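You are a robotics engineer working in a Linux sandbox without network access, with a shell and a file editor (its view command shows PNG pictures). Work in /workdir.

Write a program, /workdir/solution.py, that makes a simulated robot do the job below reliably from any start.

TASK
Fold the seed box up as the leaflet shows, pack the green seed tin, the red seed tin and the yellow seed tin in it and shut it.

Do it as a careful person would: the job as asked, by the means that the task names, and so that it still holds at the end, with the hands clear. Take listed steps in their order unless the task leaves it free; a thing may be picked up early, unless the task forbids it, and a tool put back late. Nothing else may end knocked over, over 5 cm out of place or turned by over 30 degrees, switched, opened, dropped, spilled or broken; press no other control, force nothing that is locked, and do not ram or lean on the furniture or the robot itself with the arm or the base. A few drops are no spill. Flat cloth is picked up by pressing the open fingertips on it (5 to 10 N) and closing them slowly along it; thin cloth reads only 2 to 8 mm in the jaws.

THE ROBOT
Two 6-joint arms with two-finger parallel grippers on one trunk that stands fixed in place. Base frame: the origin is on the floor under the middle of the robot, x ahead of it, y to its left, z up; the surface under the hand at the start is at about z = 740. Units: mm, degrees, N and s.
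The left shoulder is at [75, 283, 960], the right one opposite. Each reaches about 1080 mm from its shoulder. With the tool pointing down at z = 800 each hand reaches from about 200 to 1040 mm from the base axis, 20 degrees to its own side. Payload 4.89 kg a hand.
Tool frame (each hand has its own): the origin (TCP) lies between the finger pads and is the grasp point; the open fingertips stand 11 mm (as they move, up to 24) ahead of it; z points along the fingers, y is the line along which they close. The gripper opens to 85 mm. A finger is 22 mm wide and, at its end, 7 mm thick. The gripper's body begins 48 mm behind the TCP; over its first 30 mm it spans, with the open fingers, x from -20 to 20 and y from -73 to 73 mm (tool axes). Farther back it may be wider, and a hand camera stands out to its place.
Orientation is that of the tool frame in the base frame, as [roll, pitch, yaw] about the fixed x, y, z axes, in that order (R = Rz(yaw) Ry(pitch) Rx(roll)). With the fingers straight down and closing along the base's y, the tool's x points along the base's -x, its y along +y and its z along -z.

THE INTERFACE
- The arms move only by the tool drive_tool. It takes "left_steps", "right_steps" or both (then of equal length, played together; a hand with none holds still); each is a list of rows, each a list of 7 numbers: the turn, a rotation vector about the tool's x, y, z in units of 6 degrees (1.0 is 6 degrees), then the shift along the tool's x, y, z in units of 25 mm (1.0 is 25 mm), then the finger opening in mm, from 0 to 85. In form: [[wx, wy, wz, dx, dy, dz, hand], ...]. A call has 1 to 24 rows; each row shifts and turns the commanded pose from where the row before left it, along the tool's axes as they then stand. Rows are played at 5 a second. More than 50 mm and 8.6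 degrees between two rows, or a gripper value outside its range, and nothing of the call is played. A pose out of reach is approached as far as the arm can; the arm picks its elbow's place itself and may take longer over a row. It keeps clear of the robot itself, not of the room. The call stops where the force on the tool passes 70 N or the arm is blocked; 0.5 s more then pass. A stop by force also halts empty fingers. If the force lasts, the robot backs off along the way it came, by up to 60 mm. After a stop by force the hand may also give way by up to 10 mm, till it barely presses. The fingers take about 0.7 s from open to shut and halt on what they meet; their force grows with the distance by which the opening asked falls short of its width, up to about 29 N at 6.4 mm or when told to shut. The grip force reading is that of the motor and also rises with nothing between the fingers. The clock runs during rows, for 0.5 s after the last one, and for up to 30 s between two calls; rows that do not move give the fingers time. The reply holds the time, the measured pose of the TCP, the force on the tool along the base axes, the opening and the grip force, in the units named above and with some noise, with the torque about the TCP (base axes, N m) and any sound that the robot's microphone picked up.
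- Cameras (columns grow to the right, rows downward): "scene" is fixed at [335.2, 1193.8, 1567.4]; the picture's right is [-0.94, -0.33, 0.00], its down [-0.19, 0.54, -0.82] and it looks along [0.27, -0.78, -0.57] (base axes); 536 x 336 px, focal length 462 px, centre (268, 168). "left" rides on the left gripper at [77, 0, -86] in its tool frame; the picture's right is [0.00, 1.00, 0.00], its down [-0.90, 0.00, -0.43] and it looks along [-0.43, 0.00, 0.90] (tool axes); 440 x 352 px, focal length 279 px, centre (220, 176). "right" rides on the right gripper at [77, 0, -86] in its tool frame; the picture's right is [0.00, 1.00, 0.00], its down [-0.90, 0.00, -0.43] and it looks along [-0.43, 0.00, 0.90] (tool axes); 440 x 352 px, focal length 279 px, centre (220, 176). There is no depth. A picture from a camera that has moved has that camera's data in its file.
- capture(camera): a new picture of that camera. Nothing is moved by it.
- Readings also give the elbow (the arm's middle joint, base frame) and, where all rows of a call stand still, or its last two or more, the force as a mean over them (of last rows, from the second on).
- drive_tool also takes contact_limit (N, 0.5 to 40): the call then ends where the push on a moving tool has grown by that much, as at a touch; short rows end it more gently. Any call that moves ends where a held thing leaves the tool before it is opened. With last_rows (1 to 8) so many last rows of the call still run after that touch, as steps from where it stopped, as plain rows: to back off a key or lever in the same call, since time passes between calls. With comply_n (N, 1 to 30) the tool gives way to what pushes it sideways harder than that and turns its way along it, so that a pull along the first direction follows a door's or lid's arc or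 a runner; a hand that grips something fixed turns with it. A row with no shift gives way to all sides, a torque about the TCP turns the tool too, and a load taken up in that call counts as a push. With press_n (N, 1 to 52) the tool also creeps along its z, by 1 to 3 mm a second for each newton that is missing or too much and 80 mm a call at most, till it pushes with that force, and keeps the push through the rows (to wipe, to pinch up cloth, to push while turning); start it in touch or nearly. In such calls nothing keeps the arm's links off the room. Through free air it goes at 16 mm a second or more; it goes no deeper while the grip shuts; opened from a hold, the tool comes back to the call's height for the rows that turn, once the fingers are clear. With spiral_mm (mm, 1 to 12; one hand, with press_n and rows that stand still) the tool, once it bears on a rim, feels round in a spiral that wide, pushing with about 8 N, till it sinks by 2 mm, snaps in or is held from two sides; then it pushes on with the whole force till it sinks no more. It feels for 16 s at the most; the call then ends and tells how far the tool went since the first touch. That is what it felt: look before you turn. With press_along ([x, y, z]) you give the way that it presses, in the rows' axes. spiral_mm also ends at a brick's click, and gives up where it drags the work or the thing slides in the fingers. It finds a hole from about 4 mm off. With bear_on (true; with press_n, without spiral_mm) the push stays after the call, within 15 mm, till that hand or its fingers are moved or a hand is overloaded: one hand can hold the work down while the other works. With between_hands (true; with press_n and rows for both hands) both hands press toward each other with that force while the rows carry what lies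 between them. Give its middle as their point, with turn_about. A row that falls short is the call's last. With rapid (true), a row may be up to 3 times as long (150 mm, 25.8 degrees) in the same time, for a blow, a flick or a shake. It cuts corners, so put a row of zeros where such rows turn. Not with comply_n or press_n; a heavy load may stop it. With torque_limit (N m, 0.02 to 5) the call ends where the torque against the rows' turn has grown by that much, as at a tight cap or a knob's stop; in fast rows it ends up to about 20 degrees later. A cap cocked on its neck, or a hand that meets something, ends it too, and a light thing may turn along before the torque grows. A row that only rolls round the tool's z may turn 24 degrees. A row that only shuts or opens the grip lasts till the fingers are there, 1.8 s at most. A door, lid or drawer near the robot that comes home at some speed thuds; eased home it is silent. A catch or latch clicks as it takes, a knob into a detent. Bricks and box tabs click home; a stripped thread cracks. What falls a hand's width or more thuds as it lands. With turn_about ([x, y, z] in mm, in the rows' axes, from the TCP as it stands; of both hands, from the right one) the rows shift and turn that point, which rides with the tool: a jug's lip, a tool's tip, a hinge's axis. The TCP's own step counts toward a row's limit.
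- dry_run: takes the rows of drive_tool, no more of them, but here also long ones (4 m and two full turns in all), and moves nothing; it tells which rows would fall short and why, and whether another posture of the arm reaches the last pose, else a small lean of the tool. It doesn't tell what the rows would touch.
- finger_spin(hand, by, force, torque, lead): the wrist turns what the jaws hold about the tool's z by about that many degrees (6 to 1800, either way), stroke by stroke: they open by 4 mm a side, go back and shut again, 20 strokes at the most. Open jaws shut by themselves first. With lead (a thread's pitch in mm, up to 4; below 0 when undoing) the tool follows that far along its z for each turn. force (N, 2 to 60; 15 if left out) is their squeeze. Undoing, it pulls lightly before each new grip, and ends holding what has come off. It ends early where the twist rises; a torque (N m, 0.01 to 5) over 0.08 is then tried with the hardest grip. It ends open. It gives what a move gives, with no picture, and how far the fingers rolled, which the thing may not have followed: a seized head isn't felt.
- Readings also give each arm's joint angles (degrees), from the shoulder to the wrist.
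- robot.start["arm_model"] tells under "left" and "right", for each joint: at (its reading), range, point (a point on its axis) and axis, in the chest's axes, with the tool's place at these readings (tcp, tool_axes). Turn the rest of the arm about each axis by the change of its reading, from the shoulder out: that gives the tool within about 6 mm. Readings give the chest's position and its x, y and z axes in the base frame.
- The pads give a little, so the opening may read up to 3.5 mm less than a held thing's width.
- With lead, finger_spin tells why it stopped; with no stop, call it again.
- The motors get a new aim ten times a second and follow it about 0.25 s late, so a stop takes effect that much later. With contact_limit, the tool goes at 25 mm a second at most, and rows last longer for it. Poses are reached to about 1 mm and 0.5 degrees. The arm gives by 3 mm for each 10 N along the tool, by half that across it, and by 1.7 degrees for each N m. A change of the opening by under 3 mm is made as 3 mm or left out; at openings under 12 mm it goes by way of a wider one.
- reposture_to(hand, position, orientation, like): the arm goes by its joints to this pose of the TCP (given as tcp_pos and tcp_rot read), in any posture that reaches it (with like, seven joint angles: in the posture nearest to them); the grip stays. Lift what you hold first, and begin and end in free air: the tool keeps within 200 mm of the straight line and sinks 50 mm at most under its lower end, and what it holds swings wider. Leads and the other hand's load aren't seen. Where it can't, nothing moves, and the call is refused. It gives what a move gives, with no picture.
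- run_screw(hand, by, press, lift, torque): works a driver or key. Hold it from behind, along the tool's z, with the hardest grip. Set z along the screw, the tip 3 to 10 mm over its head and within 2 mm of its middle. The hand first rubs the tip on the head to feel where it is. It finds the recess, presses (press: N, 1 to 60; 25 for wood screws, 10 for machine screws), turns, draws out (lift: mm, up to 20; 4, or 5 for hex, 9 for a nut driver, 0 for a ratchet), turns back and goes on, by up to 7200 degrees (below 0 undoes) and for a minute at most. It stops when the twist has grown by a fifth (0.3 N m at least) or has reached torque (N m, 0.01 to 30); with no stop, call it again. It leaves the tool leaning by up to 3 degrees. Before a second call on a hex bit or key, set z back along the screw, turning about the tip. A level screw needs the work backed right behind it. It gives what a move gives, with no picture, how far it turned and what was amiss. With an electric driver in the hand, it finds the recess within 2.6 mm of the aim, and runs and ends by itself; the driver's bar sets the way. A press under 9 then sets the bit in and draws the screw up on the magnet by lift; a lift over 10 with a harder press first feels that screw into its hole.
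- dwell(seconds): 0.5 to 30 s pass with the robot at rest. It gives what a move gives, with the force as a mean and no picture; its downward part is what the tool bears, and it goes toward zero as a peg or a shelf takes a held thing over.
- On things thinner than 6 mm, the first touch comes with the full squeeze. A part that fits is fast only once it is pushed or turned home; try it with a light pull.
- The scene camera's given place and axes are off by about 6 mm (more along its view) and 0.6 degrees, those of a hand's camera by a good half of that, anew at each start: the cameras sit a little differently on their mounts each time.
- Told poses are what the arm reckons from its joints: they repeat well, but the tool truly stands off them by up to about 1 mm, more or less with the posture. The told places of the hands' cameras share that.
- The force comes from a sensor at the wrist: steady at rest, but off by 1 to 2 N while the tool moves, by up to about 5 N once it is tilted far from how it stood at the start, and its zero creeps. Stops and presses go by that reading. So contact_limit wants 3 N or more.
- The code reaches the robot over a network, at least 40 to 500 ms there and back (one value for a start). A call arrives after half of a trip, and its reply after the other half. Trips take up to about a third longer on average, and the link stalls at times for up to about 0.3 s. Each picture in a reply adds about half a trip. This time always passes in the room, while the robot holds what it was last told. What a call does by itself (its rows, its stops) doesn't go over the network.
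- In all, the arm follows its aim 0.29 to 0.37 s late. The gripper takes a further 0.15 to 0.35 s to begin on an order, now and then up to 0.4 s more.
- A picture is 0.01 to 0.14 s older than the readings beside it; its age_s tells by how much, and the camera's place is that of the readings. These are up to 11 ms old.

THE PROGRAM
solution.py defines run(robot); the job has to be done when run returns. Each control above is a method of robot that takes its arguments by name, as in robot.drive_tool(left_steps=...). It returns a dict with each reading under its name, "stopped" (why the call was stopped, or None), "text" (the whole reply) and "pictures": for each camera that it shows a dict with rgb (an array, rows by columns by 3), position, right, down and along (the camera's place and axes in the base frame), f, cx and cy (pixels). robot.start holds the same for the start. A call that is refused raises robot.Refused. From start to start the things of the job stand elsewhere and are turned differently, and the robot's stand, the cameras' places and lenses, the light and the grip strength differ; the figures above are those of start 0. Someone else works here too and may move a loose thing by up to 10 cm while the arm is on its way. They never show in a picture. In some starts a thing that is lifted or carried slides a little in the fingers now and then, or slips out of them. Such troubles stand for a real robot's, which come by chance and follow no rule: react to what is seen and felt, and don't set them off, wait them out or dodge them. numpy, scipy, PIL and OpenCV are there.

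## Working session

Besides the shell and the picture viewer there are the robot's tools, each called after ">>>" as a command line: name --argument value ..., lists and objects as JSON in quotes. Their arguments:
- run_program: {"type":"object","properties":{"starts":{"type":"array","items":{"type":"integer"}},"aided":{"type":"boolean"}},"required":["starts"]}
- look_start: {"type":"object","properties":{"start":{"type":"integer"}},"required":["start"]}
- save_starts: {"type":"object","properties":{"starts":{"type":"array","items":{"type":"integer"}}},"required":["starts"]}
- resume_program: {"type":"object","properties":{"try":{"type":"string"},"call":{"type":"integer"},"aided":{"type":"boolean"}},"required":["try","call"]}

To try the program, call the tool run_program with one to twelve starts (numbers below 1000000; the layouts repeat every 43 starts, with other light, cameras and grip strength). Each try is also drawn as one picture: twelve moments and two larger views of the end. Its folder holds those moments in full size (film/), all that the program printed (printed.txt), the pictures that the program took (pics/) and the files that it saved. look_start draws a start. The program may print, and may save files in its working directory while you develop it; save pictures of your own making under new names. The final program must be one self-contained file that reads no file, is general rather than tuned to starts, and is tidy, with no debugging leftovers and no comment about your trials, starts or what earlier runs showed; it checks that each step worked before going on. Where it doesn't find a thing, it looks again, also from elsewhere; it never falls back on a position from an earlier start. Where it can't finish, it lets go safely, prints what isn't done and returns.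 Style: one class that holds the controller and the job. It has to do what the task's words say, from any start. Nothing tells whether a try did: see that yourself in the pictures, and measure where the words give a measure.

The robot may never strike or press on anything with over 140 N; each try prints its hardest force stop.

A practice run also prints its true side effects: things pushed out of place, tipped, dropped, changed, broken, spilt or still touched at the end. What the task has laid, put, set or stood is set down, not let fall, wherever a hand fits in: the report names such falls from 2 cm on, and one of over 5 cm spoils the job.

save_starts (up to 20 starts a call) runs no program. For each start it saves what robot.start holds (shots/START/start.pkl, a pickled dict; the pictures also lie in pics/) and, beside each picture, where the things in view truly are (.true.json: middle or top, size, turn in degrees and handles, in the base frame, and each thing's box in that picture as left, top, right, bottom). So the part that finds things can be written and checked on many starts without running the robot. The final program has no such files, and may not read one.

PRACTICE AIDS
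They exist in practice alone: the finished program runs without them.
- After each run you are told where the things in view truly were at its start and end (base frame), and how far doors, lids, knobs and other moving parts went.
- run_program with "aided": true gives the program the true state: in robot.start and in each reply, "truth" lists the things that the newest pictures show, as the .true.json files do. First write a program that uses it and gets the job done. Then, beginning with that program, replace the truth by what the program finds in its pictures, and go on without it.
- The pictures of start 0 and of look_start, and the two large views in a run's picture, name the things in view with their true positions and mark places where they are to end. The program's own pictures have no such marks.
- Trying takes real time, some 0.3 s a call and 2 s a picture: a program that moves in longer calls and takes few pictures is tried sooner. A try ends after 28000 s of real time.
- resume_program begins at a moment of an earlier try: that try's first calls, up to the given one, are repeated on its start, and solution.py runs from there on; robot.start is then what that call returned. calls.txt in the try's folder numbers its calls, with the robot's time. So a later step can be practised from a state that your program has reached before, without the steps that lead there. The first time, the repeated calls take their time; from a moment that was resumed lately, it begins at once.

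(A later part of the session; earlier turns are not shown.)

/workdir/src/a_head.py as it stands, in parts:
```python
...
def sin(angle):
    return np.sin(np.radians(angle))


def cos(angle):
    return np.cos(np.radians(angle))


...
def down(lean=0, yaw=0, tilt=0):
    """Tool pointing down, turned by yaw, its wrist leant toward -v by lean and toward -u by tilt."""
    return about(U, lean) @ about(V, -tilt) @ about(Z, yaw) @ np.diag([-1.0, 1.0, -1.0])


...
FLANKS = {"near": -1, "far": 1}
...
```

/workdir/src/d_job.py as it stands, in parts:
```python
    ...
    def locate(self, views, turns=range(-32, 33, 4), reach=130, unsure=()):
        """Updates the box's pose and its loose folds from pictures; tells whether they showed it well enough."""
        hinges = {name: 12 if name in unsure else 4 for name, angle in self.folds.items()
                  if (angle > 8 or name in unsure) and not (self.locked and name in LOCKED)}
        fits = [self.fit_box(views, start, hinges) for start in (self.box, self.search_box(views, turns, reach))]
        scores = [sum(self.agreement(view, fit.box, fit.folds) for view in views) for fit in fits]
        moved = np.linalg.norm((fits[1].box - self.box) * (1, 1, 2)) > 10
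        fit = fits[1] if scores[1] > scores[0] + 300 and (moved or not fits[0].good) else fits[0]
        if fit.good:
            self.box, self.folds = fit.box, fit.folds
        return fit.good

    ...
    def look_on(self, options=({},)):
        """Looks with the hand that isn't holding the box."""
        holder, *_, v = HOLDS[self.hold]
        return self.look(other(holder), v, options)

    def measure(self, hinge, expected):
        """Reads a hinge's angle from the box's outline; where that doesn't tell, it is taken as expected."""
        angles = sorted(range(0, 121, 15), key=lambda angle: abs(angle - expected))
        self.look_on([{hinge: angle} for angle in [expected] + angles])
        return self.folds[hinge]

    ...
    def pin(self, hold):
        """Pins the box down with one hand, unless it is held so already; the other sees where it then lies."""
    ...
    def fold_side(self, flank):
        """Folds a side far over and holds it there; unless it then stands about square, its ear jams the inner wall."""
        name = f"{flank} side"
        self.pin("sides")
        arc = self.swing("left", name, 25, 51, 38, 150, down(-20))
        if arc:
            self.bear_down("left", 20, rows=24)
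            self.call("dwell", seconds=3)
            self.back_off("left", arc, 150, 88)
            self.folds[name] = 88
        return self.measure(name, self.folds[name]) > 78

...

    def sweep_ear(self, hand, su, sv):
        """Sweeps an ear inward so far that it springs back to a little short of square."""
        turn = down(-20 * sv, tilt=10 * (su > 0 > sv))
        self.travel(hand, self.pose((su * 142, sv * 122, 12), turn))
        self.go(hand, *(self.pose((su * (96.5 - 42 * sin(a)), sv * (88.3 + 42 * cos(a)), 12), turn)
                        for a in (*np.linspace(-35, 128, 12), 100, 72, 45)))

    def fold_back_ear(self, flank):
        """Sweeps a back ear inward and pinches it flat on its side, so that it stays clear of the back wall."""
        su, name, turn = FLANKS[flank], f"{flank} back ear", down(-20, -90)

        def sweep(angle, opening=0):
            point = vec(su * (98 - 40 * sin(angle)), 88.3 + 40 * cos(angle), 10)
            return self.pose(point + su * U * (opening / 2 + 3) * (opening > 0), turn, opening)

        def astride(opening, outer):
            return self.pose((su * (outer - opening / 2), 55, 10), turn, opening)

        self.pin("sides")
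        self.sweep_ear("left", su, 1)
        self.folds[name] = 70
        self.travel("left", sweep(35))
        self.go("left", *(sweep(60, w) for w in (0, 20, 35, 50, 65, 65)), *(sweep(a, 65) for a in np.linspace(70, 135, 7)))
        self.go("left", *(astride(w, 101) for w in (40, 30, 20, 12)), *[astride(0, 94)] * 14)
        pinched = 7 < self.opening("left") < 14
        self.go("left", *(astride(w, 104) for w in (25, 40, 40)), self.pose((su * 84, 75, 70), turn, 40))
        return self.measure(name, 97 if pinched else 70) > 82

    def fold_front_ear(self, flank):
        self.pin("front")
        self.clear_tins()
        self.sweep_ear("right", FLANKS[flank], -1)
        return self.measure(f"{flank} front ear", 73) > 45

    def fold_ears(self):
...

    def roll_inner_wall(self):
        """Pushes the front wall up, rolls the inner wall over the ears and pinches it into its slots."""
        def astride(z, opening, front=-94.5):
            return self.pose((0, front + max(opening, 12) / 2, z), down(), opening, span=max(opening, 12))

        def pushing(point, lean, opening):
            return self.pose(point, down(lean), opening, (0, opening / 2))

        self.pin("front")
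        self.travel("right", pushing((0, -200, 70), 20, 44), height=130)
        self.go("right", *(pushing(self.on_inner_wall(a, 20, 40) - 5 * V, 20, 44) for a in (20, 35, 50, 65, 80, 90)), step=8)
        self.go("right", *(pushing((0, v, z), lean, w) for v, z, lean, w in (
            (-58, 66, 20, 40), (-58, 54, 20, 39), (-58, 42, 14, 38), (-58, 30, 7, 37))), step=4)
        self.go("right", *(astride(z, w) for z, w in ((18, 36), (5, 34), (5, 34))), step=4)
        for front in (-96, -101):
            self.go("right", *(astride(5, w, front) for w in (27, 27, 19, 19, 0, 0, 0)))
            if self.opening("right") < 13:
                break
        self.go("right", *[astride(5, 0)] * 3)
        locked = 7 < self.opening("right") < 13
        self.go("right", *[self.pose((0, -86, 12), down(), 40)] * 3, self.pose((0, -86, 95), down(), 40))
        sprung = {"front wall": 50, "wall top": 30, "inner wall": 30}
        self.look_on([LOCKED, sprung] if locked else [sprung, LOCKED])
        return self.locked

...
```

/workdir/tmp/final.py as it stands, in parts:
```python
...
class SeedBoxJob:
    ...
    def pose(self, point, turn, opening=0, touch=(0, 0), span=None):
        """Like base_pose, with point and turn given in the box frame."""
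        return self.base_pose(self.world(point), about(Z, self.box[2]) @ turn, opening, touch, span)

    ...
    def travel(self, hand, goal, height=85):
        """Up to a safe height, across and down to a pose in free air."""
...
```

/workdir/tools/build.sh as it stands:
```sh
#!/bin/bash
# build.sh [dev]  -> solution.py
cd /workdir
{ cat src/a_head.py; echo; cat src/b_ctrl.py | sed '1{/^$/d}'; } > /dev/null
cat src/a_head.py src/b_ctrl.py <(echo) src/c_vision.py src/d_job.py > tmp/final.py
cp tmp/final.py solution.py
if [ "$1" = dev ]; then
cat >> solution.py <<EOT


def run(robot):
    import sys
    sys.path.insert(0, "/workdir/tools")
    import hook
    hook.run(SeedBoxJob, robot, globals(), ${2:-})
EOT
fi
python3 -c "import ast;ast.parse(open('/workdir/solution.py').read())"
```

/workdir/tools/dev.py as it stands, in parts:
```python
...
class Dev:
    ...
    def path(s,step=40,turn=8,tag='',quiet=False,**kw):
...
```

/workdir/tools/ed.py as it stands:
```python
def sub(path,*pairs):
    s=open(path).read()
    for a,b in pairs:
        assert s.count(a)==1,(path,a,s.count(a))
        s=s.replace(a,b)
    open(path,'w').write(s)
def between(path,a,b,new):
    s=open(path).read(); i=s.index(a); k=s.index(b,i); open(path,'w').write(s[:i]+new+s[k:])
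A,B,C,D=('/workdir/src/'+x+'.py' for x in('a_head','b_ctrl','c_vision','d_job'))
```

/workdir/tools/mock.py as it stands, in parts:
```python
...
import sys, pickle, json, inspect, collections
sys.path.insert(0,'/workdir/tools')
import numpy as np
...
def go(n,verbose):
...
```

```bash
cd /workdir; awk '/^## .* fold_front_ear_near/,/^## .* raise_front/' runs/032_start17/log.txt | cut -c1-200 | sed 's/|[lr] F([^)]*) //' | grep -v "tin \|fit \|CAP" | head -30; awk '/^## .* fold_back_ear_near/,/^## .* fold_front_ear/' runs/032_start17/log.txt | cut -c1-200 | sed 's/|[lr] F([^)]*) //' | grep -v "tin \|fit \|CAP" | head -20
```

```text
## 126 fold_front_ear_near real 474s
127 274 release<travel |r6 (0.9,-22.6,17.5) w0.0 
128 276 travel<pin |r8 (-39.5,-130,226) w85.2 
129 279 travel<pin |l6 (0.3,39.8,58.5) w0.0 
130 282 land<pin conta=6 |l7 (-0.1,39.7,9.2) w0.0 
131 284 press<bear_down press=35 |l6 (-1.1,39.9,2.3) w0.0 e(-1.1,0.2,-3.9) F(3.0,-5.1,33.7) 
133 287 travel<sweep_ear |r8 (-143,-123,40.2) w8.4 e(-1.0,-0.8,28.5) >> 'stopped in row 8 (right hand): the forc ['stopped in row 8 (right hand): the force on the tool passed its l
134 290 let_go<fold_ears |l3 (-1.4,38.5,4.7) w10.4 F(0.6,0.2,3.1)  BOX(565.2,260.8,-0.5)
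135 291 let_go<fold_ears |l2 (-2.3,69.5,64.6) w10.0 e(0.3,-0.1,-1.7) 
136 293 let_go<fold_ears |r3 (-143,-123,40.2) w10.0 
137 294 let_go<fold_ears |r2 (-143,-146,106) w10.0 
## 137 fold_front_ear_near real 526s
138 297 travel<pin |r5 (-39.6,-130,225) w84.8 
139 298 travel<pin |l4 (0.7,39.4,58.2) w0.0 e(0.8,-0.7,-1.8) 
140 301 land<pin conta=6 |l7 (0.4,39.9,8.1) w0.0 
141 303 press<bear_down press=35 |l6 (-0.9,39.8,2.3) w0.0 e(-0.8,0.0,-3.9) F(2.8,-5.6,35.7) 
143 307 travel<look |r4 (-70.7,-150,299) w84.8 
145 310 travel<sweep_ear |r9 (-142,-123,13.9) w0.0 e(-0.3,-0.9,1.9) F(-3.5,-5.6,8.5) BW=3 LFE=-43 LS=45 BOX(563.6,261.8,-0.9) tilt3
146 314 sweep_ear<fold_front_ear |r15 (-65.5,-117,10.7) w0.0 BW=0 LFE=-41 LS=74 BOX(562.7,262.5,-1.4)
147 316 travel<look |r7 (-39.7,-129,223) w85.2 e(0.2,0.7,-2.0) 
      likeliest 9 [0]
   == fold_front_ear('near',) -> False
## 148 fold_front_ear_near real 580s
149 320 travel<sweep_ear |r8 (-143,-122,14.3) w0.0 e(-1.2,-0.4,2.3) F(-1.8,-4.4,6.3) BW=2 LFE=-47 LS=44 BOX(562.1,262.0,-1.8) tilt2
150 323 sweep_ear<fold_front_ear |r15 (-65.1,-117,9.9) w0.0 e(1.7,0.7,-2.1) BW=0 LFE=-41 LS=73
151 326 travel<look |r7 (-39.2,-129,223) w85.2 e(0.8,0.7,-2.0) 
      likeliest 9 [0]
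   == fold_front_ear('near',) -> False
## 152 fold_front_ear_near real 603s
153 329 travel<sweep_ear |r8 (-142,-122,13.9) w0.0 e(-0.3,-0.4,1.9) F(-1.9,-3.2,6.5) LFE=-46 LS=44 BOX(561.4,261.7,-2.3)
## 110 fold_back_ear_near real 337s
111 224 travel<sweep_ear |l8 (-142,122,12.2) w0.0 LBE=-38
112 228 sweep_ear<fold_back_ear |l15 (-66.9,118,12.5) w0.0 LBE=68 LS=90
113 232 travel<fold_back_ear |l17 (-74.7,121,10.5) w0.0 
114 236 fold_back_ear<fold_ears |l13 (-105,59.6,9.7) w65.2 LBE=149
115 240 fold_back_ear<fold_ears |l18 (-93.9,54.3,9.1) w9.2 LBE=172
116 242 fold_back_ear<fold_ears |l5 (-83.8,74.3,69.8) w40.0 LBE=99 LS=86
117 246 travel<look |l14 (-39.9,109,225) w84.8 
   == fold_back_ear('near',) -> True
## 118 fold_back_ear_far real 398s
119 249 travel<sweep_ear |l9 (142,123,12.5) w0.0 RBE=-37
120 253 sweep_ear<fold_back_ear |l15 (65.9,118,11.0) w0.0 RBE=68 RS=90
121 257 travel<fold_back_ear |l17 (74.5,121,9.2) w0.0 
122 261 fold_back_ear<fold_ears |l13 (105,59.6,9.5) w65.2 RBE=149
123 265 fold_back_ear<fold_ears |l18 (94.0,54.4,10.1) w9.2 RBE=172
124 267 fold_back_ear<fold_ears |l5 (84.1,74.6,70.1) w40.0 RBE=99 RS=86
125 271 travel<look |l14 (-39.6,110,226) w85.2 
   == fold_back_ear('far',) -> True
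## 126 fold_front_ear_near real 474s
```

```bash
cd /workdir; cat > tmp/p1.py <<'EOF'
import sys; sys.path.insert(0,'/workdir/tools')
from ed import *
sub(D,("if (angle > 8 or name in unsure)","if (abs(angle) > 8 or name in unsure)"),
("angles = sorted(range(0, 121, 15), key","angles = sorted(range(-45 * (\"ear\" in hinge), 121, 15), key"),
("""            self.folds[name] = 88
""","""            self.folds.update({name: 92, f"{flank} front ear": -40, f"{flank} back ear": -40})
"""),
('''        """Folds a side far over and holds it there; unless it then stands about square, its ear jams the inner wall."""''',
 '''        """Folds a side far over, which bends its ears back, and holds it there so that it stays square."""'''))
between(D,"    def sweep_ear(","    def fold_back_ear(",'''    def sweep_ear(self, hand, su, sv):
        """Sweeps an ear inward so far that it springs back to about square. Tells whether the way was free."""
        def arc(angle, height=12):
            return self.pose((su * (96.5 - 42 * sin(angle)), sv * (88.3 + 42 * cos(angle)), height), turn)

        turn = down(-20 * sv, tilt=10 * (su > 0 > sv))
        self.travel(hand, arc(-112, 70))
        if not self.go(hand, arc(-112), step=8, contact_limit=8):
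            return False
        return self.go(hand, *(arc(a) for a in (*np.linspace(-95, 138, 14), *[138] * 5, 112, 86, 60)))

''')
sub(D,("""        self.sweep_ear("left", su, 1)
        self.folds[name] = 70
""","""        if not self.sweep_ear("left", su, 1):
            self.look_on()
            return False
"""),
("97 if pinched else 70) > 82","98 if pinched else 80) > 88"),
("""        self.sweep_ear("right", FLANKS[flank], -1)
        return self.measure(f"{flank} front ear", 73) > 45
""","""        swept = self.sweep_ear("right", FLANKS[flank], -1)
        return self.measure(f"{flank} front ear", 85 if swept else -40) > 60
"""))
between(D,"    def roll_inner_wall(","        for front in (-96, -101):",'''    def roll_inner_wall(self):
        """Pushes the front wall up, creases its top, rolls the inner wall down and pinches it into its slots."""
        def astride(z, opening, front=-94, lean=0):
            span = max(opening, 12)
            return self.pose((0, front, z), down(lean), opening, (0, -span / 2), span)

        self.pin("front")
        self.travel("right", astride(30, 22, -205, 55), height=130)
        self.go("right", *(astride(z, 22, v, 55) for v, z in (
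            (-162, 26), (-149, 34), (-135, 42), (-119, 46), (-105, 47), (-94, 45))), step=8)
        self.go("right", *[astride(28, 22, lean=55)] * 12, step=4)
        self.go("right", *(astride(z, w, lean=lean) for z, w, lean in (
            (33, 26, 40), (35, 29, 25), (34, 32, 10), (26, 34, 0), (5, 34, 0), (5, 34, 0))), step=4)
''')
EOF
python3 tmp/p1.py && tools/build.sh dev 'stop="fold_front"' && python3 tools/mock.py 1 18 2>&1 | tail -5; ls runs/032_start11/s*.pkl runs/032_start17/s*.pkl runs/031_start10/s*.pkl | head -60
```

```text
   slide red [ 754. -146.] -> [ 703 -199]
   slide yellow [1017. -206.] -> [ 931 -223]
The box is folded, packed and shut.
18 front 648 station [760.  85.   0.] calls 239 pics 49 t 607 
    lift_lid<fold_back_wall {'gap': 13, 'ml': 137, 'mr': 97, 'low': 136, 'jl': 114, 'jr': 21}
runs/031_start10/s000_survey.pkl
runs/031_start10/s003_calibrate.pkl
runs/031_start10/s003_set_out.pkl
runs/031_start10/s077_fold_side_near.pkl
runs/031_start10/s077_fold_sides.pkl
runs/031_start10/s092_fold_side_far.pkl
runs/031_start10/s099_fold_side_far.pkl
runs/031_start10/s115_fold_back_ear_near.pkl
runs/031_start10/s115_fold_ears.pkl
runs/031_start10/s123_fold_back_ear_far.pkl
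runs/031_start10/s131_fold_front_ear_near.pkl
runs/031_start10/s142_fold_front_ear_far.pkl
runs/031_start10/s146_fold_front.pkl
runs/031_start10/s146_raise_front_wall.pkl
runs/031_start10/s157_roll_inner_wall.pkl
runs/031_start10/s168_roll_inner_wall.pkl
runs/031_start10/s177_seat_tabs.pkl
runs/031_start10/s181_fold_lid_flaps.pkl
runs/031_start10/s181_fold_wing_near.pkl
runs/031_start10/s200_fold_wing_far.pkl
runs/031_start10/s212_fold_flap.pkl
runs/031_start10/s222_fold_back_wall.pkl
runs/031_start10/s222_lift_lid.pkl
runs/031_start10/s238_pack.pkl
runs/031_start10/s241_pack_next.pkl
runs/031_start10/s252_pack_next.pkl
runs/031_start10/s261_pack_next.pkl
runs/031_start10/s272_pack_next.pkl
runs/031_start10/s281_pack_next.pkl
runs/031_start10/s292_shut.pkl
runs/031_start10/s292_shut_lid.pkl
runs/032_start11/s000_survey.pkl
runs/032_start11/s003_calibrate.pkl
runs/032_start11/s003_set_out.pkl
runs/032_start11/s069_fold_side_near.pkl
runs/032_start11/s069_fold_sides.pkl
runs/032_start11/s088_fold_side_far.pkl
runs/032_start11/s102_fold_back_ear_near.pkl
runs/032_start11/s102_fold_ears.pkl
runs/032_start11/s110_fold_back_ear_far.pkl
runs/032_start11/s118_fold_front_ear_near.pkl
runs/032_start11/s130_fold_front_ear_near.pkl
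runs/032_start11/s142_fold_front_ear_near.pkl
runs/032_start11/s153_fold_front_ear_near.pkl
runs/032_start17/s000_survey.pkl
runs/032_start17/s003_calibrate.pkl
runs/032_start17/s003_set_out.pkl
runs/032_start17/s077_fold_side_near.pkl
runs/032_start17/s077_fold_sides.pkl
runs/032_start17/s096_fold_side_far.pkl
runs/032_start17/s110_fold_back_ear_near.pkl
runs/032_start17/s110_fold_ears.pkl
runs/032_start17/s118_fold_back_ear_far.pkl
runs/032_start17/s126_fold_front_ear_near.pkl
runs/032_start17/s137_fold_front_ear_near.pkl
runs/032_start17/s148_fold_front_ear_near.pkl
runs/032_start17/s152_fold_front_ear_near.pkl
runs/032_start17/s156_fold_front_ear_far.pkl
runs/032_start17/s160_fold_front.pkl
runs/032_start17/s160_raise_front_wall.pkl
```

```bash
cd /workdir; nproc; free -g | head -2; tools/build.sh dev
```

```text
2
               total        used        free      shared  buff/cache   available
Mem:               3           0           3           0           0           3
```

>>> run_program --starts '[18,17,11,5,7,12]' --aided true

```text
start 18: the program ran to its end; ended at 419 s after 210 calls; force stops 0; side effects: none; picture: runs/033_start18/film.png
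truly, at the start (base frame, mm): seed box middle [808.0, 199.0, 741.0], turned -15.0 degrees; seed tin middle [876.0, -235.0, 749.0], turned 15.0 degrees; seed box inside top [809.0, 201.0, 743.0], turned -15.0 degrees; seed tin middle [754.0, -146.0, 749.0], turned -41.0 degrees; seed tin middle [1017.0, -206.0, 749.0], turned -9.0 degrees; seed box left front ear middle [660.0, 117.0, 741.0], turned to -0.0 degrees (shut 90.0, open 0.0); seed box left side middle [690.0, 230.0, 741.0], turned to 0.0 degrees (shut 90.0, open 0.0); seed box left back ear middle [720.0, 343.0, 741.0], turned to 0.0 degrees (shut 90.0, open 0.0); seed box front wall middle [778.0, 86.0, 741.0], turned to -0.0 degrees (shut 90.0, open 0.0); seed box wall top middle [771.0, 58.0, 741.0], turned to -0.0 degrees (shut 90.0, open 0.0); seed box inner wall middle [764.0, 30.0, 741.0], turned to -0.0 degrees (shut 90.0, open 0.0)
truly, at the end (base frame, mm): seed box middle [763.0, 86.0, 741.0], turned -1.0 degrees; seed tin middle [876.0, -235.0, 749.0], turned 15.0 degrees; seed box inside top [763.0, 88.0, 743.0], turned -1.0 degrees; seed tin middle [707.0, -199.0, 749.0], turned -41.0 degrees; seed tin middle [1017.0, -206.0, 749.0], turned -9.0 degrees; seed box right back ear middle [833.0, 169.0, 768.0], turned to 97.8 degrees (shut 90.0, open 0.0); seed box left back ear middle [696.0, 172.0, 767.0], turned to 97.7 degrees (shut 90.0, open 0.0); seed box back wall middle [765.0, 203.0, 742.0], turned to 0.1 degrees (shut 90.0, open 0.0); seed box right side middle [860.0, 84.0, 767.0], turned to 88.8 degrees (shut 90.0, open 0.0); seed box left side middle [666.0, 88.0, 767.0], turned to 89.2 degrees (shut 90.0, open 0.0); seed box lid middle [768.0, 315.0, 742.0], turned to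 -0.1 degrees (shut 90.0, open 0.0); seed box right front ear middle [829.0, -9.0, 768.0], turned to 79.4 degrees (shut 90.0, open 0.0); seed box left front ear middle [693.0, -6.0, 767.0], turned to 80.6 degrees (shut 90.0, open 0.0); seed box right lid wing middle [880.0, 316.0, 742.0], turned to 0.1 degrees (shut 90.0, open 0.0); seed box left lid wing middle [656.0, 321.0, 742.0], turned to 0.1 degrees (shut 90.0, open 0.0); seed box front wall middle [761.0, -31.0, 742.0], turned to 0.5 degrees (shut 90.0, open 0.0)
truly, parts that move: seed box left front ear turns from 90 (shut) to 0 (open) degrees: -0 at the start, -76.1 to 80.9 on the way, 80.6 at the end; seed box left side turns from 90 (shut) to 0 (open) degrees: 0 at the start, -0.2 to 160.2 on the way, 89.2 at the end; seed box left back ear turns from 90 (shut) to 0 (open) degrees: 0 at the start, -75.4 to 172 on the way, 97.7 at the end; seed box front wall turns from 90 (shut) to 0 (open) degrees: -0 at the start, -0 to 6.3 on the way, 0.5 at the end; seed box wall top turns from 90 (shut) to 0 (open) degrees: -0 at the start, -0.1 to 11.4 on the way, 8.2 at the end; seed box inner wall turns from 90 (shut) to 0 (open) degrees: -0 at the start, -0 to 34.7 on the way, 24.2 at the end; seed box right front ear turns from 90 (shut) to 0 (open) degrees: -0 at the start, -76.8 to 79.7 on the way, 79.4 at the end; seed box right side turns from 90 (shut) to 0 (open) degrees: 0 at the start, 0 to 160.4 on the way, 88.8 at the end
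survey ok: call 3, 2s, real 5s
set_out ok: call 96, 157s, real 262s
fold_sides ok: call 130, 228s, real 416s
158 retry fold_front_ear('near',)
162 retry fold_front_ear('near',)
fold_ears ok: call 172, 339s, real 663s
184 retry raise_front_wall()
191 retry raise_front_wall()
198 retry raise_front_wall()
205 retry raise_front_wall()
Stopped: the front wall doesn't rise. Not done: folding the front wall, folding the lid's wings and flap, raising the back wall, packing the tins, shutting the lid.
BW=0 FW=0 LBE=98 LFE=81 LLW=0 LS=89 L=-0 RBE=98 RFE=79 RLW=0 RS=89

start 17: the program ran to its end; ended at 713 s after 319 calls; force stops 0; side effects: none; picture: runs/033_start17/film.png
truly, at the start (base frame, mm): seed box middle [596.0, 141.0, 741.0], turned -11.0 degrees; seed tin middle [630.0, -158.0, 749.0], turned -112.0 degrees; seed box inside top [596.0, 143.0, 743.0], turned -11.0 degrees; seed tin middle [546.0, -324.0, 749.0], turned 128.0 degrees; seed tin middle [789.0, -189.0, 749.0], turned -3.0 degrees; seed box back wall middle [618.0, 256.0, 741.0], turned to -0.0 degrees (shut 90.0, open 0.0); seed box right back ear middle [738.0, 232.0, 741.0], turned to 0.0 degrees (shut 90.0, open 0.0); seed box right side middle [716.0, 118.0, 741.0], turned to 0.0 degrees (shut 90.0, open 0.0); seed box lid middle [640.0, 366.0, 741.0], turned to 0.0 degrees (shut 90.0, open 0.0); seed box right lid wing middle [750.0, 348.0, 741.0], turned to 0.0 degrees (shut 90.0, open 0.0); seed box left back ear middle [498.0, 279.0, 741.0], turned to 0.0 degrees (shut 90.0, open 0.0); seed box left side middle [476.0, 164.0, 741.0], turned to 0.0 degrees (shut 90.0, open 0.0); seed box left lid wing middle [530.0, 391.0, 741.0], turned to 0.0 degrees (shut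 90.0, open 0.0); seed box front wall middle [574.0, 26.0, 741.0], turned to -0.0 degrees (shut 90.0, open 0.0); seed box right front ear middle [693.0, 2.0, 741.0], turned to -0.0 degrees (shut 90.0, open 0.0); seed box wall top middle [568.0, -3.0, 741.0], turned to -0.0 degrees (shut 90.0, open 0.0)
truly, at the end (base frame, mm): seed box middle [567.0, 257.0, 741.0], turned -1.0 degrees; seed box wall top middle [566.0, 169.0, 793.0], turned to 86.7 degrees (shut 90.0, open 0.0); seed box lid flap middle [566.0, 177.0, 771.0], turned to 87.0 degrees (shut 90.0, open 0.0); seed box lid middle [567.0, 264.0, 792.0], turned to 92.7 degrees (shut 90.0, open 0.0); seed box inner wall middle [566.0, 173.0, 768.0], turned to 92.4 degrees (shut 90.0, open 0.0); seed box front wall middle [566.0, 165.0, 767.0], turned to 89.4 degrees (shut 90.0, open 0.0); seed box left lid wing middle [475.0, 262.0, 772.0], turned to 89.4 degrees (shut 90.0, open 0.0); seed box left side middle [471.0, 258.0, 767.0], turned to 89.9 degrees (shut 90.0, open 0.0); seed box right lid wing middle [656.0, 260.0, 772.0], turned to 98.9 degrees (shut 90.0, open 0.0); seed box right side middle [664.0, 256.0, 767.0], turned to 89.9 degrees (shut 90.0, open 0.0); seed box left back ear middle [500.0, 346.0, 767.0], turned to 89.8 degrees (shut 90.0, open 0.0); seed box back wall middle [568.0, 350.0, 767.0], turned to 87.6 degrees (shut 90.0, open 0.0); seed box right back ear middle [636.0, 345.0, 767.0], turned to 89.5 degrees (shut 90.0, open 0.0)
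truly, parts that move: seed box back wall turns from 90 (shut) to 0 (open) degrees: -0 at the start, -0.3 to 90.8 on the way, 87.6 at the end; seed box right back ear turns from 90 (shut) to 0 (open) degrees: 0 at the start, -76.8 to 172 on the way, 89.5 at the end; seed box right side turns from 90 (shut) to 0 (open) degrees: 0 at the start, 0 to 160.5 on the way, 89.9 at the end; seed box lid turns from 90 (shut) to 0 (open) degrees: 0 at the start, -2.5 to 92.7 on the way, 92.7 at the end; seed box right lid wing turns from 90 (shut) to 0 (open) degrees: 0 at the start, 0 to 172 on the way, 98.9 at the end; seed box left back ear turns from 90 (shut) to 0 (open) degrees: 0 at the start, -74.6 to 172 on the way, 89.8 at the end; seed box left side turns from 90 (shut) to 0 (open) degrees: 0 at the start, -0.1 to 159.8 on the way, 89.9 at the end; seed box left lid wing turns from 90 (shut) to 0 (open) degrees: 0 at the start, 0 to 172 on the way, 89.4 at the end
survey ok: call 3, 2s, real 6s
set_out ok: call 75, 143s, real 225s
fold_sides ok: call 108, 220s, real 392s
141 retry fold_front_ear('far',)
fold_ears ok: call 146, 332s, real 640s
fold_front ok: call 171, 398s, real 802s
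fold_lid_flaps ok: call 215, 493s, real 1026s
fold_back_wall ok: call 231, 533s, real 1145s
pack ok: call 293, 657s, real 1390s
shut ok: call 319, 713s, real 1539s
The box is folded, packed and shut.
FW=89 IW=92 LBE=90 LFE=90 LLW=89 LS=90 L=93 LF=87 RLW=99 RS=90 WT=87

start 11: the program ran to its end; ended at 638 s after 305 calls; force stops 0; side effects: none; picture: runs/033_start11/film.png
truly, at the start (base frame, mm): seed box middle [838.0, 5.0, 741.0], turned 26.0 degrees; seed tin middle [661.0, -118.0, 749.0], turned 83.0 degrees; seed box inside top [837.0, 7.0, 743.0], turned 26.0 degrees; seed tin middle [674.0, -303.0, 749.0], turned -83.0 degrees; seed tin middle [935.0, -264.0, 749.0], turned 144.0 degrees; seed box left lid wing middle [634.0, 164.0, 741.0], turned to 0.0 degrees (shut 90.0, open 0.0); seed box lid middle [736.0, 211.0, 741.0], turned to 0.0 degrees (shut 90.0, open 0.0); seed box lid flap middle [688.0, 307.0, 741.0], turned to 0.0 degrees (shut 90.0, open 0.0); seed box left back ear middle [677.0, 55.0, 741.0], turned to 0.0 degrees (shut 90.0, open 0.0); seed box back wall middle [786.0, 110.0, 741.0], turned to -0.0 degrees (shut 90.0, open 0.0); seed box right lid wing middle [835.0, 264.0, 741.0], turned to 0.0 degrees (shut 90.0, open 0.0); seed box right back ear middle [895.0, 164.0, 741.0], turned to 0.0 degrees (shut 90.0, open 0.0); seed box left front ear middle [781.0, -154.0, 741.0], turned to -0.0 degrees (shut 90.0, open 0.0); seed box left side middle [729.0, -49.0, 741.0], turned to 0.0 degrees (shut 90.0, open 0.0)
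truly, at the end (base frame, mm): seed box middle [708.0, 136.0, 741.0], turned 1.0 degrees; seed box inside top [708.0, 138.0, 743.0], turned 1.0 degrees; seed box wall top middle [709.0, 48.0, 793.0], turned to 85.8 degrees (shut 90.0, open 0.0); seed box lid flap middle [709.0, 56.0, 771.0], turned to 87.0 degrees (shut 90.0, open 0.0); seed box lid middle [708.0, 144.0, 792.0], turned to 92.7 degrees (shut 90.0, open 0.0); seed box inner wall middle [709.0, 52.0, 768.0], turned to 93.4 degrees (shut 90.0, open 0.0); seed box front wall middle [709.0, 45.0, 767.0], turned to 89.5 degrees (shut 90.0, open 0.0); seed box left lid wing middle [616.0, 139.0, 772.0], turned to 89.9 degrees (shut 90.0, open 0.0); seed box left side middle [612.0, 135.0, 767.0], turned to 89.9 degrees (shut 90.0, open 0.0); seed box right lid wing middle [797.0, 142.0, 772.0], turned to 98.2 degrees (shut 90.0, open 0.0); seed box right side middle [805.0, 138.0, 767.0], turned to 89.9 degrees (shut 90.0, open 0.0); seed box left back ear middle [639.0, 224.0, 767.0], turned to 89.5 degrees (shut 90.0, open 0.0); seed box back wall middle [707.0, 229.0, 767.0], turned to 87.6 degrees (shut 90.0, open 0.0); seed box right back ear middle [775.0, 226.0, 767.0], turned to 89.5 degrees (shut 90.0, open 0.0)
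truly, parts that move: seed box left lid wing turns from 90 (shut) to 0 (open) degrees: 0 at the start, -0.2 to 172 on the way, 89.9 at the end; seed box lid turns from 90 (shut) to 0 (open) degrees: 0 at the start, -0.5 to 92.7 on the way, 92.7 at the end; seed box lid flap turns from 90 (shut) to 0 (open) degrees: 0 at the start, 0 to 100.3 on the way, 87 at the end; seed box left back ear turns from 90 (shut) to 0 (open) degrees: 0 at the start, -76.3 to 172.1 on the way, 89.5 at the end; seed box back wall turns from 90 (shut) to 0 (open) degrees: -0 at the start, -0.2 to 90.8 on the way, 87.6 at the end; seed box right lid wing turns from 90 (shut) to 0 (open) degrees: 0 at the start, 0 to 172 on the way, 98.2 at the end; seed box right back ear turns from 90 (shut) to 0 (open) degrees: 0 at the start, -76.4 to 172.1 on the way, 89.5 at the end; seed box left front ear turns from 90 (shut) to 0 (open) degrees: -0 at the start, -76.3 to 90.9 on the way, 89.6 at the end
survey ok: call 3, 2s, real 5s
set_out ok: call 69, 118s, real 200s
fold_sides ok: call 102, 189s, real 355s
fold_ears ok: call 137, 286s, real 568s
149 retry raise_front_wall()
fold_front ok: call 174, 377s, real 784s
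fold_lid_flaps ok: call 218, 464s, real 989s
fold_back_wall ok: call 234, 501s, real 1091s
pack ok: call 280, 588s, real 1295s
shut ok: call 305, 638s, real 1419s
The box is folded, packed and shut.
FW=90 IW=93 LFE=90 LLW=90 LS=90 L=93 LF=87 RFE=90 RLW=98 RS=90 WT=86

start 5: the program ran to its end; ended at 793 s after 317 calls; force stops 0; side effects: none; picture: runs/033_start5/film.png
truly, at the start (base frame, mm): seed box middle [829.0, 102.0, 741.0], turned 23.0 degrees; seed tin middle [751.0, -225.0, 749.0], turned -167.0 degrees; seed box inside top [828.0, 104.0, 743.0], turned 23.0 degrees; seed tin middle [715.0, -110.0, 749.0], turned 125.0 degrees; seed tin middle [956.0, -222.0, 749.0], turned -109.0 degrees; seed box left lid wing middle [635.0, 273.0, 741.0], turned to 0.0 degrees (shut 90.0, open 0.0); seed box left back ear middle [671.0, 162.0, 741.0], turned to 0.0 degrees (shut 90.0, open 0.0); seed box lid middle [739.0, 313.0, 741.0], turned to 0.0 degrees (shut 90.0, open 0.0); seed box back wall middle [783.0, 210.0, 741.0], turned to -0.0 degrees (shut 90.0, open 0.0); seed box lid flap middle [697.0, 412.0, 741.0], turned to 0.0 degrees (shut 90.0, open 0.0); seed box left side middle [716.0, 54.0, 741.0], turned to 0.0 degrees (shut 90.0, open 0.0); seed box right lid wing middle [841.0, 360.0, 741.0], turned to 0.0 degrees (shut 90.0, open 0.0); seed box right back ear middle [895.0, 257.0, 741.0], turned to 0.0 degrees (shut 90.0, open 0.0); seed box left front ear middle [762.0, -54.0, 741.0], turned to -0.0 degrees (shut 90.0, open 0.0); seed box right side middle [941.0, 150.0, 741.0], turned to 0.0 degrees (shut 90.0, open 0.0); seed box front wall middle [875.0, -6.0, 741.0], turned to -0.0 degrees (shut 90.0, open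 0.0)
truly, at the end (base frame, mm): seed box middle [759.0, 86.0, 741.0], turned 1.0 degrees; seed box wall top middle [760.0, -3.0, 793.0], turned to 87.7 degrees (shut 90.0, open 0.0); seed box lid flap middle [760.0, 6.0, 771.0], turned to 87.2 degrees (shut 90.0, open 0.0); seed box lid middle [759.0, 93.0, 792.0], turned to 92.5 degrees (shut 90.0, open 0.0); seed box inner wall middle [760.0, 1.0, 768.0], turned to 91.5 degrees (shut 90.0, open 0.0); seed box front wall middle [760.0, -6.0, 767.0], turned to 89.4 degrees (shut 90.0, open 0.0); seed box left lid wing middle [666.0, 88.0, 772.0], turned to 89.7 degrees (shut 90.0, open 0.0); seed box left side middle [662.0, 84.0, 767.0], turned to 89.9 degrees (shut 90.0, open 0.0); seed box right lid wing middle [847.0, 91.0, 773.0], turned to 99.5 degrees (shut 90.0, open 0.0); seed box right side middle [855.0, 87.0, 767.0], turned to 89.9 degrees (shut 90.0, open 0.0); seed box left back ear middle [689.0, 173.0, 767.0], turned to 89.5 degrees (shut 90.0, open 0.0); seed box back wall middle [757.0, 179.0, 767.0], turned to 87.5 degrees (shut 90.0, open 0.0); seed box right back ear middle [825.0, 175.0, 767.0], turned to 89.5 degrees (shut 90.0, open 0.0)
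truly, parts that move: seed box left lid wing turns from 90 (shut) to 0 (open) degrees: 0 at the start, -0.3 to 172 on the way, 89.7 at the end; seed box left back ear turns from 90 (shut) to 0 (open) degrees: 0 at the start, -74.9 to 172 on the way, 89.5 at the end; seed box lid turns from 90 (shut) to 0 (open) degrees: 0 at the start, -0.5 to 92.5 on the way, 92.5 at the end; seed box back wall turns from 90 (shut) to 0 (open) degrees: -0 at the start, -0.2 to 90.8 on the way, 87.5 at the end; seed box lid flap turns from 90 (shut) to 0 (open) degrees: 0 at the start, 0 to 95.2 on the way, 87.2 at the end; seed box left side turns from 90 (shut) to 0 (open) degrees: 0 at the start, -0.3 to 159.9 on the way, 89.9 at the end; seed box right lid wing turns from 90 (shut) to 0 (open) degrees: 0 at the start, 0 to 172 on the way, 99.5 at the end; seed box right back ear turns from 90 (shut) to 0 (open) degrees: 0 at the start, -76.6 to 172 on the way, 89.5 at the end
survey ok: call 6, 7s, real 12s
set_out ok: call 82, 171s, real 256s
fold_sides ok: call 115, 257s, real 435s
fold_ears ok: call 149, 369s, real 673s
161 retry raise_front_wall()
fold_front ok: call 186, 477s, real 928s
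fold_lid_flaps ok: call 230, 584s, real 1209s
fold_back_wall ok: call 246, 630s, real 1323s
pack ok: call 291, 732s, real 1519s
shut ok: call 317, 792s, real 1676s
The box is folded, packed and shut.
FW=89 IW=92 LBE=90 LFE=90 LLW=90 LS=90 L=92 LF=87 RFE=90 RLW=100 RS=90 WT=88

start 7: the program ran to its end; ended at 487 s after 199 calls; force stops 0; side effects: none; picture: runs/033_start7/film.png
truly, at the start (base frame, mm): seed box middle [803.0, 146.0, 741.0], turned 28.0 degrees; seed tin middle [893.0, -138.0, 749.0], turned -9.0 degrees; seed box inside top [802.0, 148.0, 743.0], turned 28.0 degrees; seed tin middle [677.0, -127.0, 749.0], turned -131.0 degrees; seed tin middle [838.0, -261.0, 749.0], turned 142.0 degrees; seed box left lid wing middle [596.0, 300.0, 741.0], turned to 0.0 degrees (shut 90.0, open 0.0); seed box left back ear middle [641.0, 193.0, 741.0], turned to 0.0 degrees (shut 90.0, open 0.0); seed box lid middle [696.0, 349.0, 741.0], turned to 0.0 degrees (shut 90.0, open 0.0); seed box back wall middle [748.0, 250.0, 741.0], turned to -0.0 degrees (shut 90.0, open 0.0); seed box lid flap middle [646.0, 445.0, 741.0], turned to 0.0 degrees (shut 90.0, open 0.0); seed box left side middle [695.0, 90.0, 741.0], turned to 0.0 degrees (shut 90.0, open 0.0); seed box right lid wing middle [794.0, 404.0, 741.0], turned to 0.0 degrees (shut 90.0, open 0.0); seed box right back ear middle [857.0, 307.0, 741.0], turned to 0.0 degrees (shut 90.0, open 0.0); seed box right side middle [911.0, 203.0, 741.0], turned to 0.0 degrees (shut 90.0, open 0.0); seed box left front ear middle [749.0, -14.0, 741.0], turned to -0.0 degrees (shut 90.0, open 0.0); seed box front wall middle [857.0, 43.0, 741.0], turned to -0.0 degrees (shut 90.0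, open 0.0)
truly, at the end (base frame, mm): seed box middle [658.0, 195.0, 741.0], turned 1.0 degrees; seed tin middle [893.0, -138.0, 749.0], turned -9.0 degrees; seed box inside top [658.0, 197.0, 743.0], turned 1.0 degrees; seed tin middle [662.0, -137.0, 749.0], turned -131.0 degrees; seed tin middle [838.0, -261.0, 749.0], turned 142.0 degrees; seed box right back ear middle [725.0, 281.0, 767.0], turned to 98.3 degrees (shut 90.0, open 0.0); seed box left back ear middle [588.0, 279.0, 767.0], turned to 98.1 degrees (shut 90.0, open 0.0); seed box back wall middle [656.0, 313.0, 742.0], turned to 0.3 degrees (shut 90.0, open 0.0); seed box right side middle [754.0, 197.0, 767.0], turned to 89.6 degrees (shut 90.0, open 0.0); seed box left side middle [561.0, 194.0, 767.0], turned to 89.6 degrees (shut 90.0, open 0.0); seed box lid middle [654.0, 425.0, 742.0], turned to -0.3 degrees (shut 90.0, open 0.0); seed box inner wall middle [659.0, 95.0, 799.0], turned to 72.1 degrees (shut 90.0, open 0.0); seed box right front ear middle [727.0, 107.0, 767.0], turned to 87.0 degrees (shut 90.0, open 0.0); seed box left front ear middle [592.0, 105.0, 767.0], turned to 87.0 degrees (shut 90.0, open 0.0); seed box front wall middle [659.0, 88.0, 762.0], turned to 51.8 degrees (shut 90.0, open 0.0); seed box wall top middle [660.0, 72.0, 785.0], turned to 32.0 degrees (shut 90.0, open 0.0)
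truly, parts that move: seed box left lid wing turns from 90 (shut) to 0 (open) degrees: 0 at the start, -0.2 to 0 on the way, -0 at the end; seed box left back ear turns from 90 (shut) to 0 (open) degrees: 0 at the start, -71.8 to 172 on the way, 98.1 at the end; seed box lid turns from 90 (shut) to 0 (open) degrees: 0 at the start, -0.3 to 0 on the way, -0.3 at the end; seed box back wall turns from 90 (shut) to 0 (open) degrees: -0 at the start, -0 to 0.3 on the way, 0.3 at the end; seed box lid flap turns from 90 (shut) to 0 (open) degrees: 0 at the start, 0 to 0 on the way, 0 at the end; seed box left side turns from 90 (shut) to 0 (open) degrees: 0 at the start, -0.3 to 159 on the way, 89.6 at the end; seed box right lid wing turns from 90 (shut) to 0 (open) degrees: 0 at the start, 0 to 0.1 on the way, 0.1 at the end; seed box right back ear turns from 90 (shut) to 0 (open) degrees: 0 at the start, -76.1 to 172 on the way, 98.3 at the end
survey ok: call 3, 2s, real 5s
set_out ok: call 65, 124s, real 188s
fold_sides ok: call 98, 203s, real 346s
fold_ears ok: call 133, 309s, real 552s
145 retry raise_front_wall()
166 retry roll_inner_wall()
175 retry roll_inner_wall()
184 retry roll_inner_wall()
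194 retry roll_inner_wall()
Stopped: the inner wall doesn't lock. Not done: folding the front wall, folding the lid's wings and flap, raising the back wall, packing the tins, shutting the lid.
BW=0 FW=52 IW=72 LBE=98 LFE=87 LS=90 L=-0 RBE=98 RFE=87 RS=90 WT=32

start 12: the program ran to its end; ended at 438 s after 211 calls; force stops 0; side effects: none; picture: runs/033_start12/film.png
truly, at the start (base frame, mm): seed box middle [752.0, 239.0, 741.0], turned -22.0 degrees; seed tin middle [740.0, -213.0, 749.0], turned -97.0 degrees; seed box inside top [753.0, 240.0, 743.0], turned -22.0 degrees; seed tin middle [758.0, -50.0, 749.0], turned 2.0 degrees; seed tin middle [859.0, -269.0, 749.0], turned 101.0 degrees; seed box left front ear middle [595.0, 175.0, 741.0], turned to -0.0 degrees (shut 90.0, open 0.0); seed box left side middle [639.0, 284.0, 741.0], turned to 0.0 degrees (shut 90.0, open 0.0); seed box front wall middle [708.0, 130.0, 741.0], turned to -0.0 degrees (shut 90.0, open 0.0); seed box wall top middle [697.0, 103.0, 741.0], turned to -0.0 degrees (shut 90.0, open 0.0); seed box inner wall middle [687.0, 77.0, 741.0], turned to -0.0 degrees (shut 90.0, open 0.0); seed box left back ear middle [683.0, 393.0, 741.0], turned to 0.0 degrees (shut 90.0, open 0.0)
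truly, at the end (base frame, mm): seed box middle [662.0, 195.0, 741.0], turned 0.0 degrees; seed tin middle [740.0, -213.0, 749.0], turned -97.0 degrees; seed box inside top [662.0, 196.0, 743.0], turned 0.0 degrees; seed tin middle [793.0, -84.0, 749.0], turned 2.0 degrees; seed tin middle [859.0, -269.0, 749.0], turned 101.0 degrees; seed box right back ear middle [731.0, 278.0, 767.0], turned to 98.1 degrees (shut 90.0, open 0.0); seed box left back ear middle [594.0, 279.0, 767.0], turned to 97.7 degrees (shut 90.0, open 0.0); seed box back wall middle [663.0, 312.0, 742.0], turned to 0.1 degrees (shut 90.0, open 0.0); seed box right side middle [759.0, 194.0, 767.0], turned to 89.5 degrees (shut 90.0, open 0.0); seed box left side middle [565.0, 195.0, 767.0], turned to 89.5 degrees (shut 90.0, open 0.0); seed box lid middle [664.0, 424.0, 742.0], turned to -0.1 degrees (shut 90.0, open 0.0); seed box left front ear middle [594.0, 102.0, 767.0], turned to 80.4 degrees (shut 90.0, open 0.0); seed box right front ear middle [729.0, 100.0, 767.0], turned to 78.8 degrees (shut 90.0, open 0.0); seed box right lid wing middle [776.0, 426.0, 742.0], turned to 0.0 degrees (shut 90.0, open 0.0); seed box left lid wing middle [552.0, 428.0, 742.0], turned to 0.1 degrees (shut 90.0, open 0.0); seed box front wall middle [661.0, 77.0, 742.0], turned to 0.9 degrees (shut 90.0, open 0.0)
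truly, parts that move: seed box left front ear turns from 90 (shut) to 0 (open) degrees: -0 at the start, -75.5 to 80.7 on the way, 80.4 at the end; seed box left side turns from 90 (shut) to 0 (open) degrees: 0 at the start, -0.1 to 160 on the way, 89.5 at the end; seed box front wall turns from 90 (shut) to 0 (open) degrees: -0 at the start, -0 to 5.8 on the way, 0.9 at the end; seed box wall top turns from 90 (shut) to 0 (open) degrees: -0 at the start, -0 to 9.2 on the way, 6.3 at the end; seed box inner wall turns from 90 (shut) to 0 (open) degrees: -0 at the start, -0 to 36.3 on the way, 24.9 at the end; seed box left back ear turns from 90 (shut) to 0 (open) degrees: 0 at the start, -75.2 to 172 on the way, 97.7 at the end; seed box right front ear turns from 90 (shut) to 0 (open) degrees: -0 at the start, -77.3 to 79 on the way, 78.8 at the end; seed box right side turns from 90 (shut) to 0 (open) degrees: 0 at the start, 0 to 160.6 on the way, 89.5 at the end
survey ok: call 3, 1s, real 5s
set_out ok: call 105, 183s, real 283s
fold_sides ok: call 139, 258s, real 441s
fold_ears ok: call 173, 355s, real 631s
185 retry raise_front_wall()
192 retry raise_front_wall()
199 retry raise_front_wall()
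206 retry raise_front_wall()
Stopped: the front wall doesn't rise. Not done: folding the front wall, folding the lid's wings and flap, raising the back wall, packing the tins, shutting the lid.
BW=0 FW=1 LBE=98 LFE=80 LLW=0 LS=90 L=-0 RBE=98 RFE=79 RLW=0 RS=90
```

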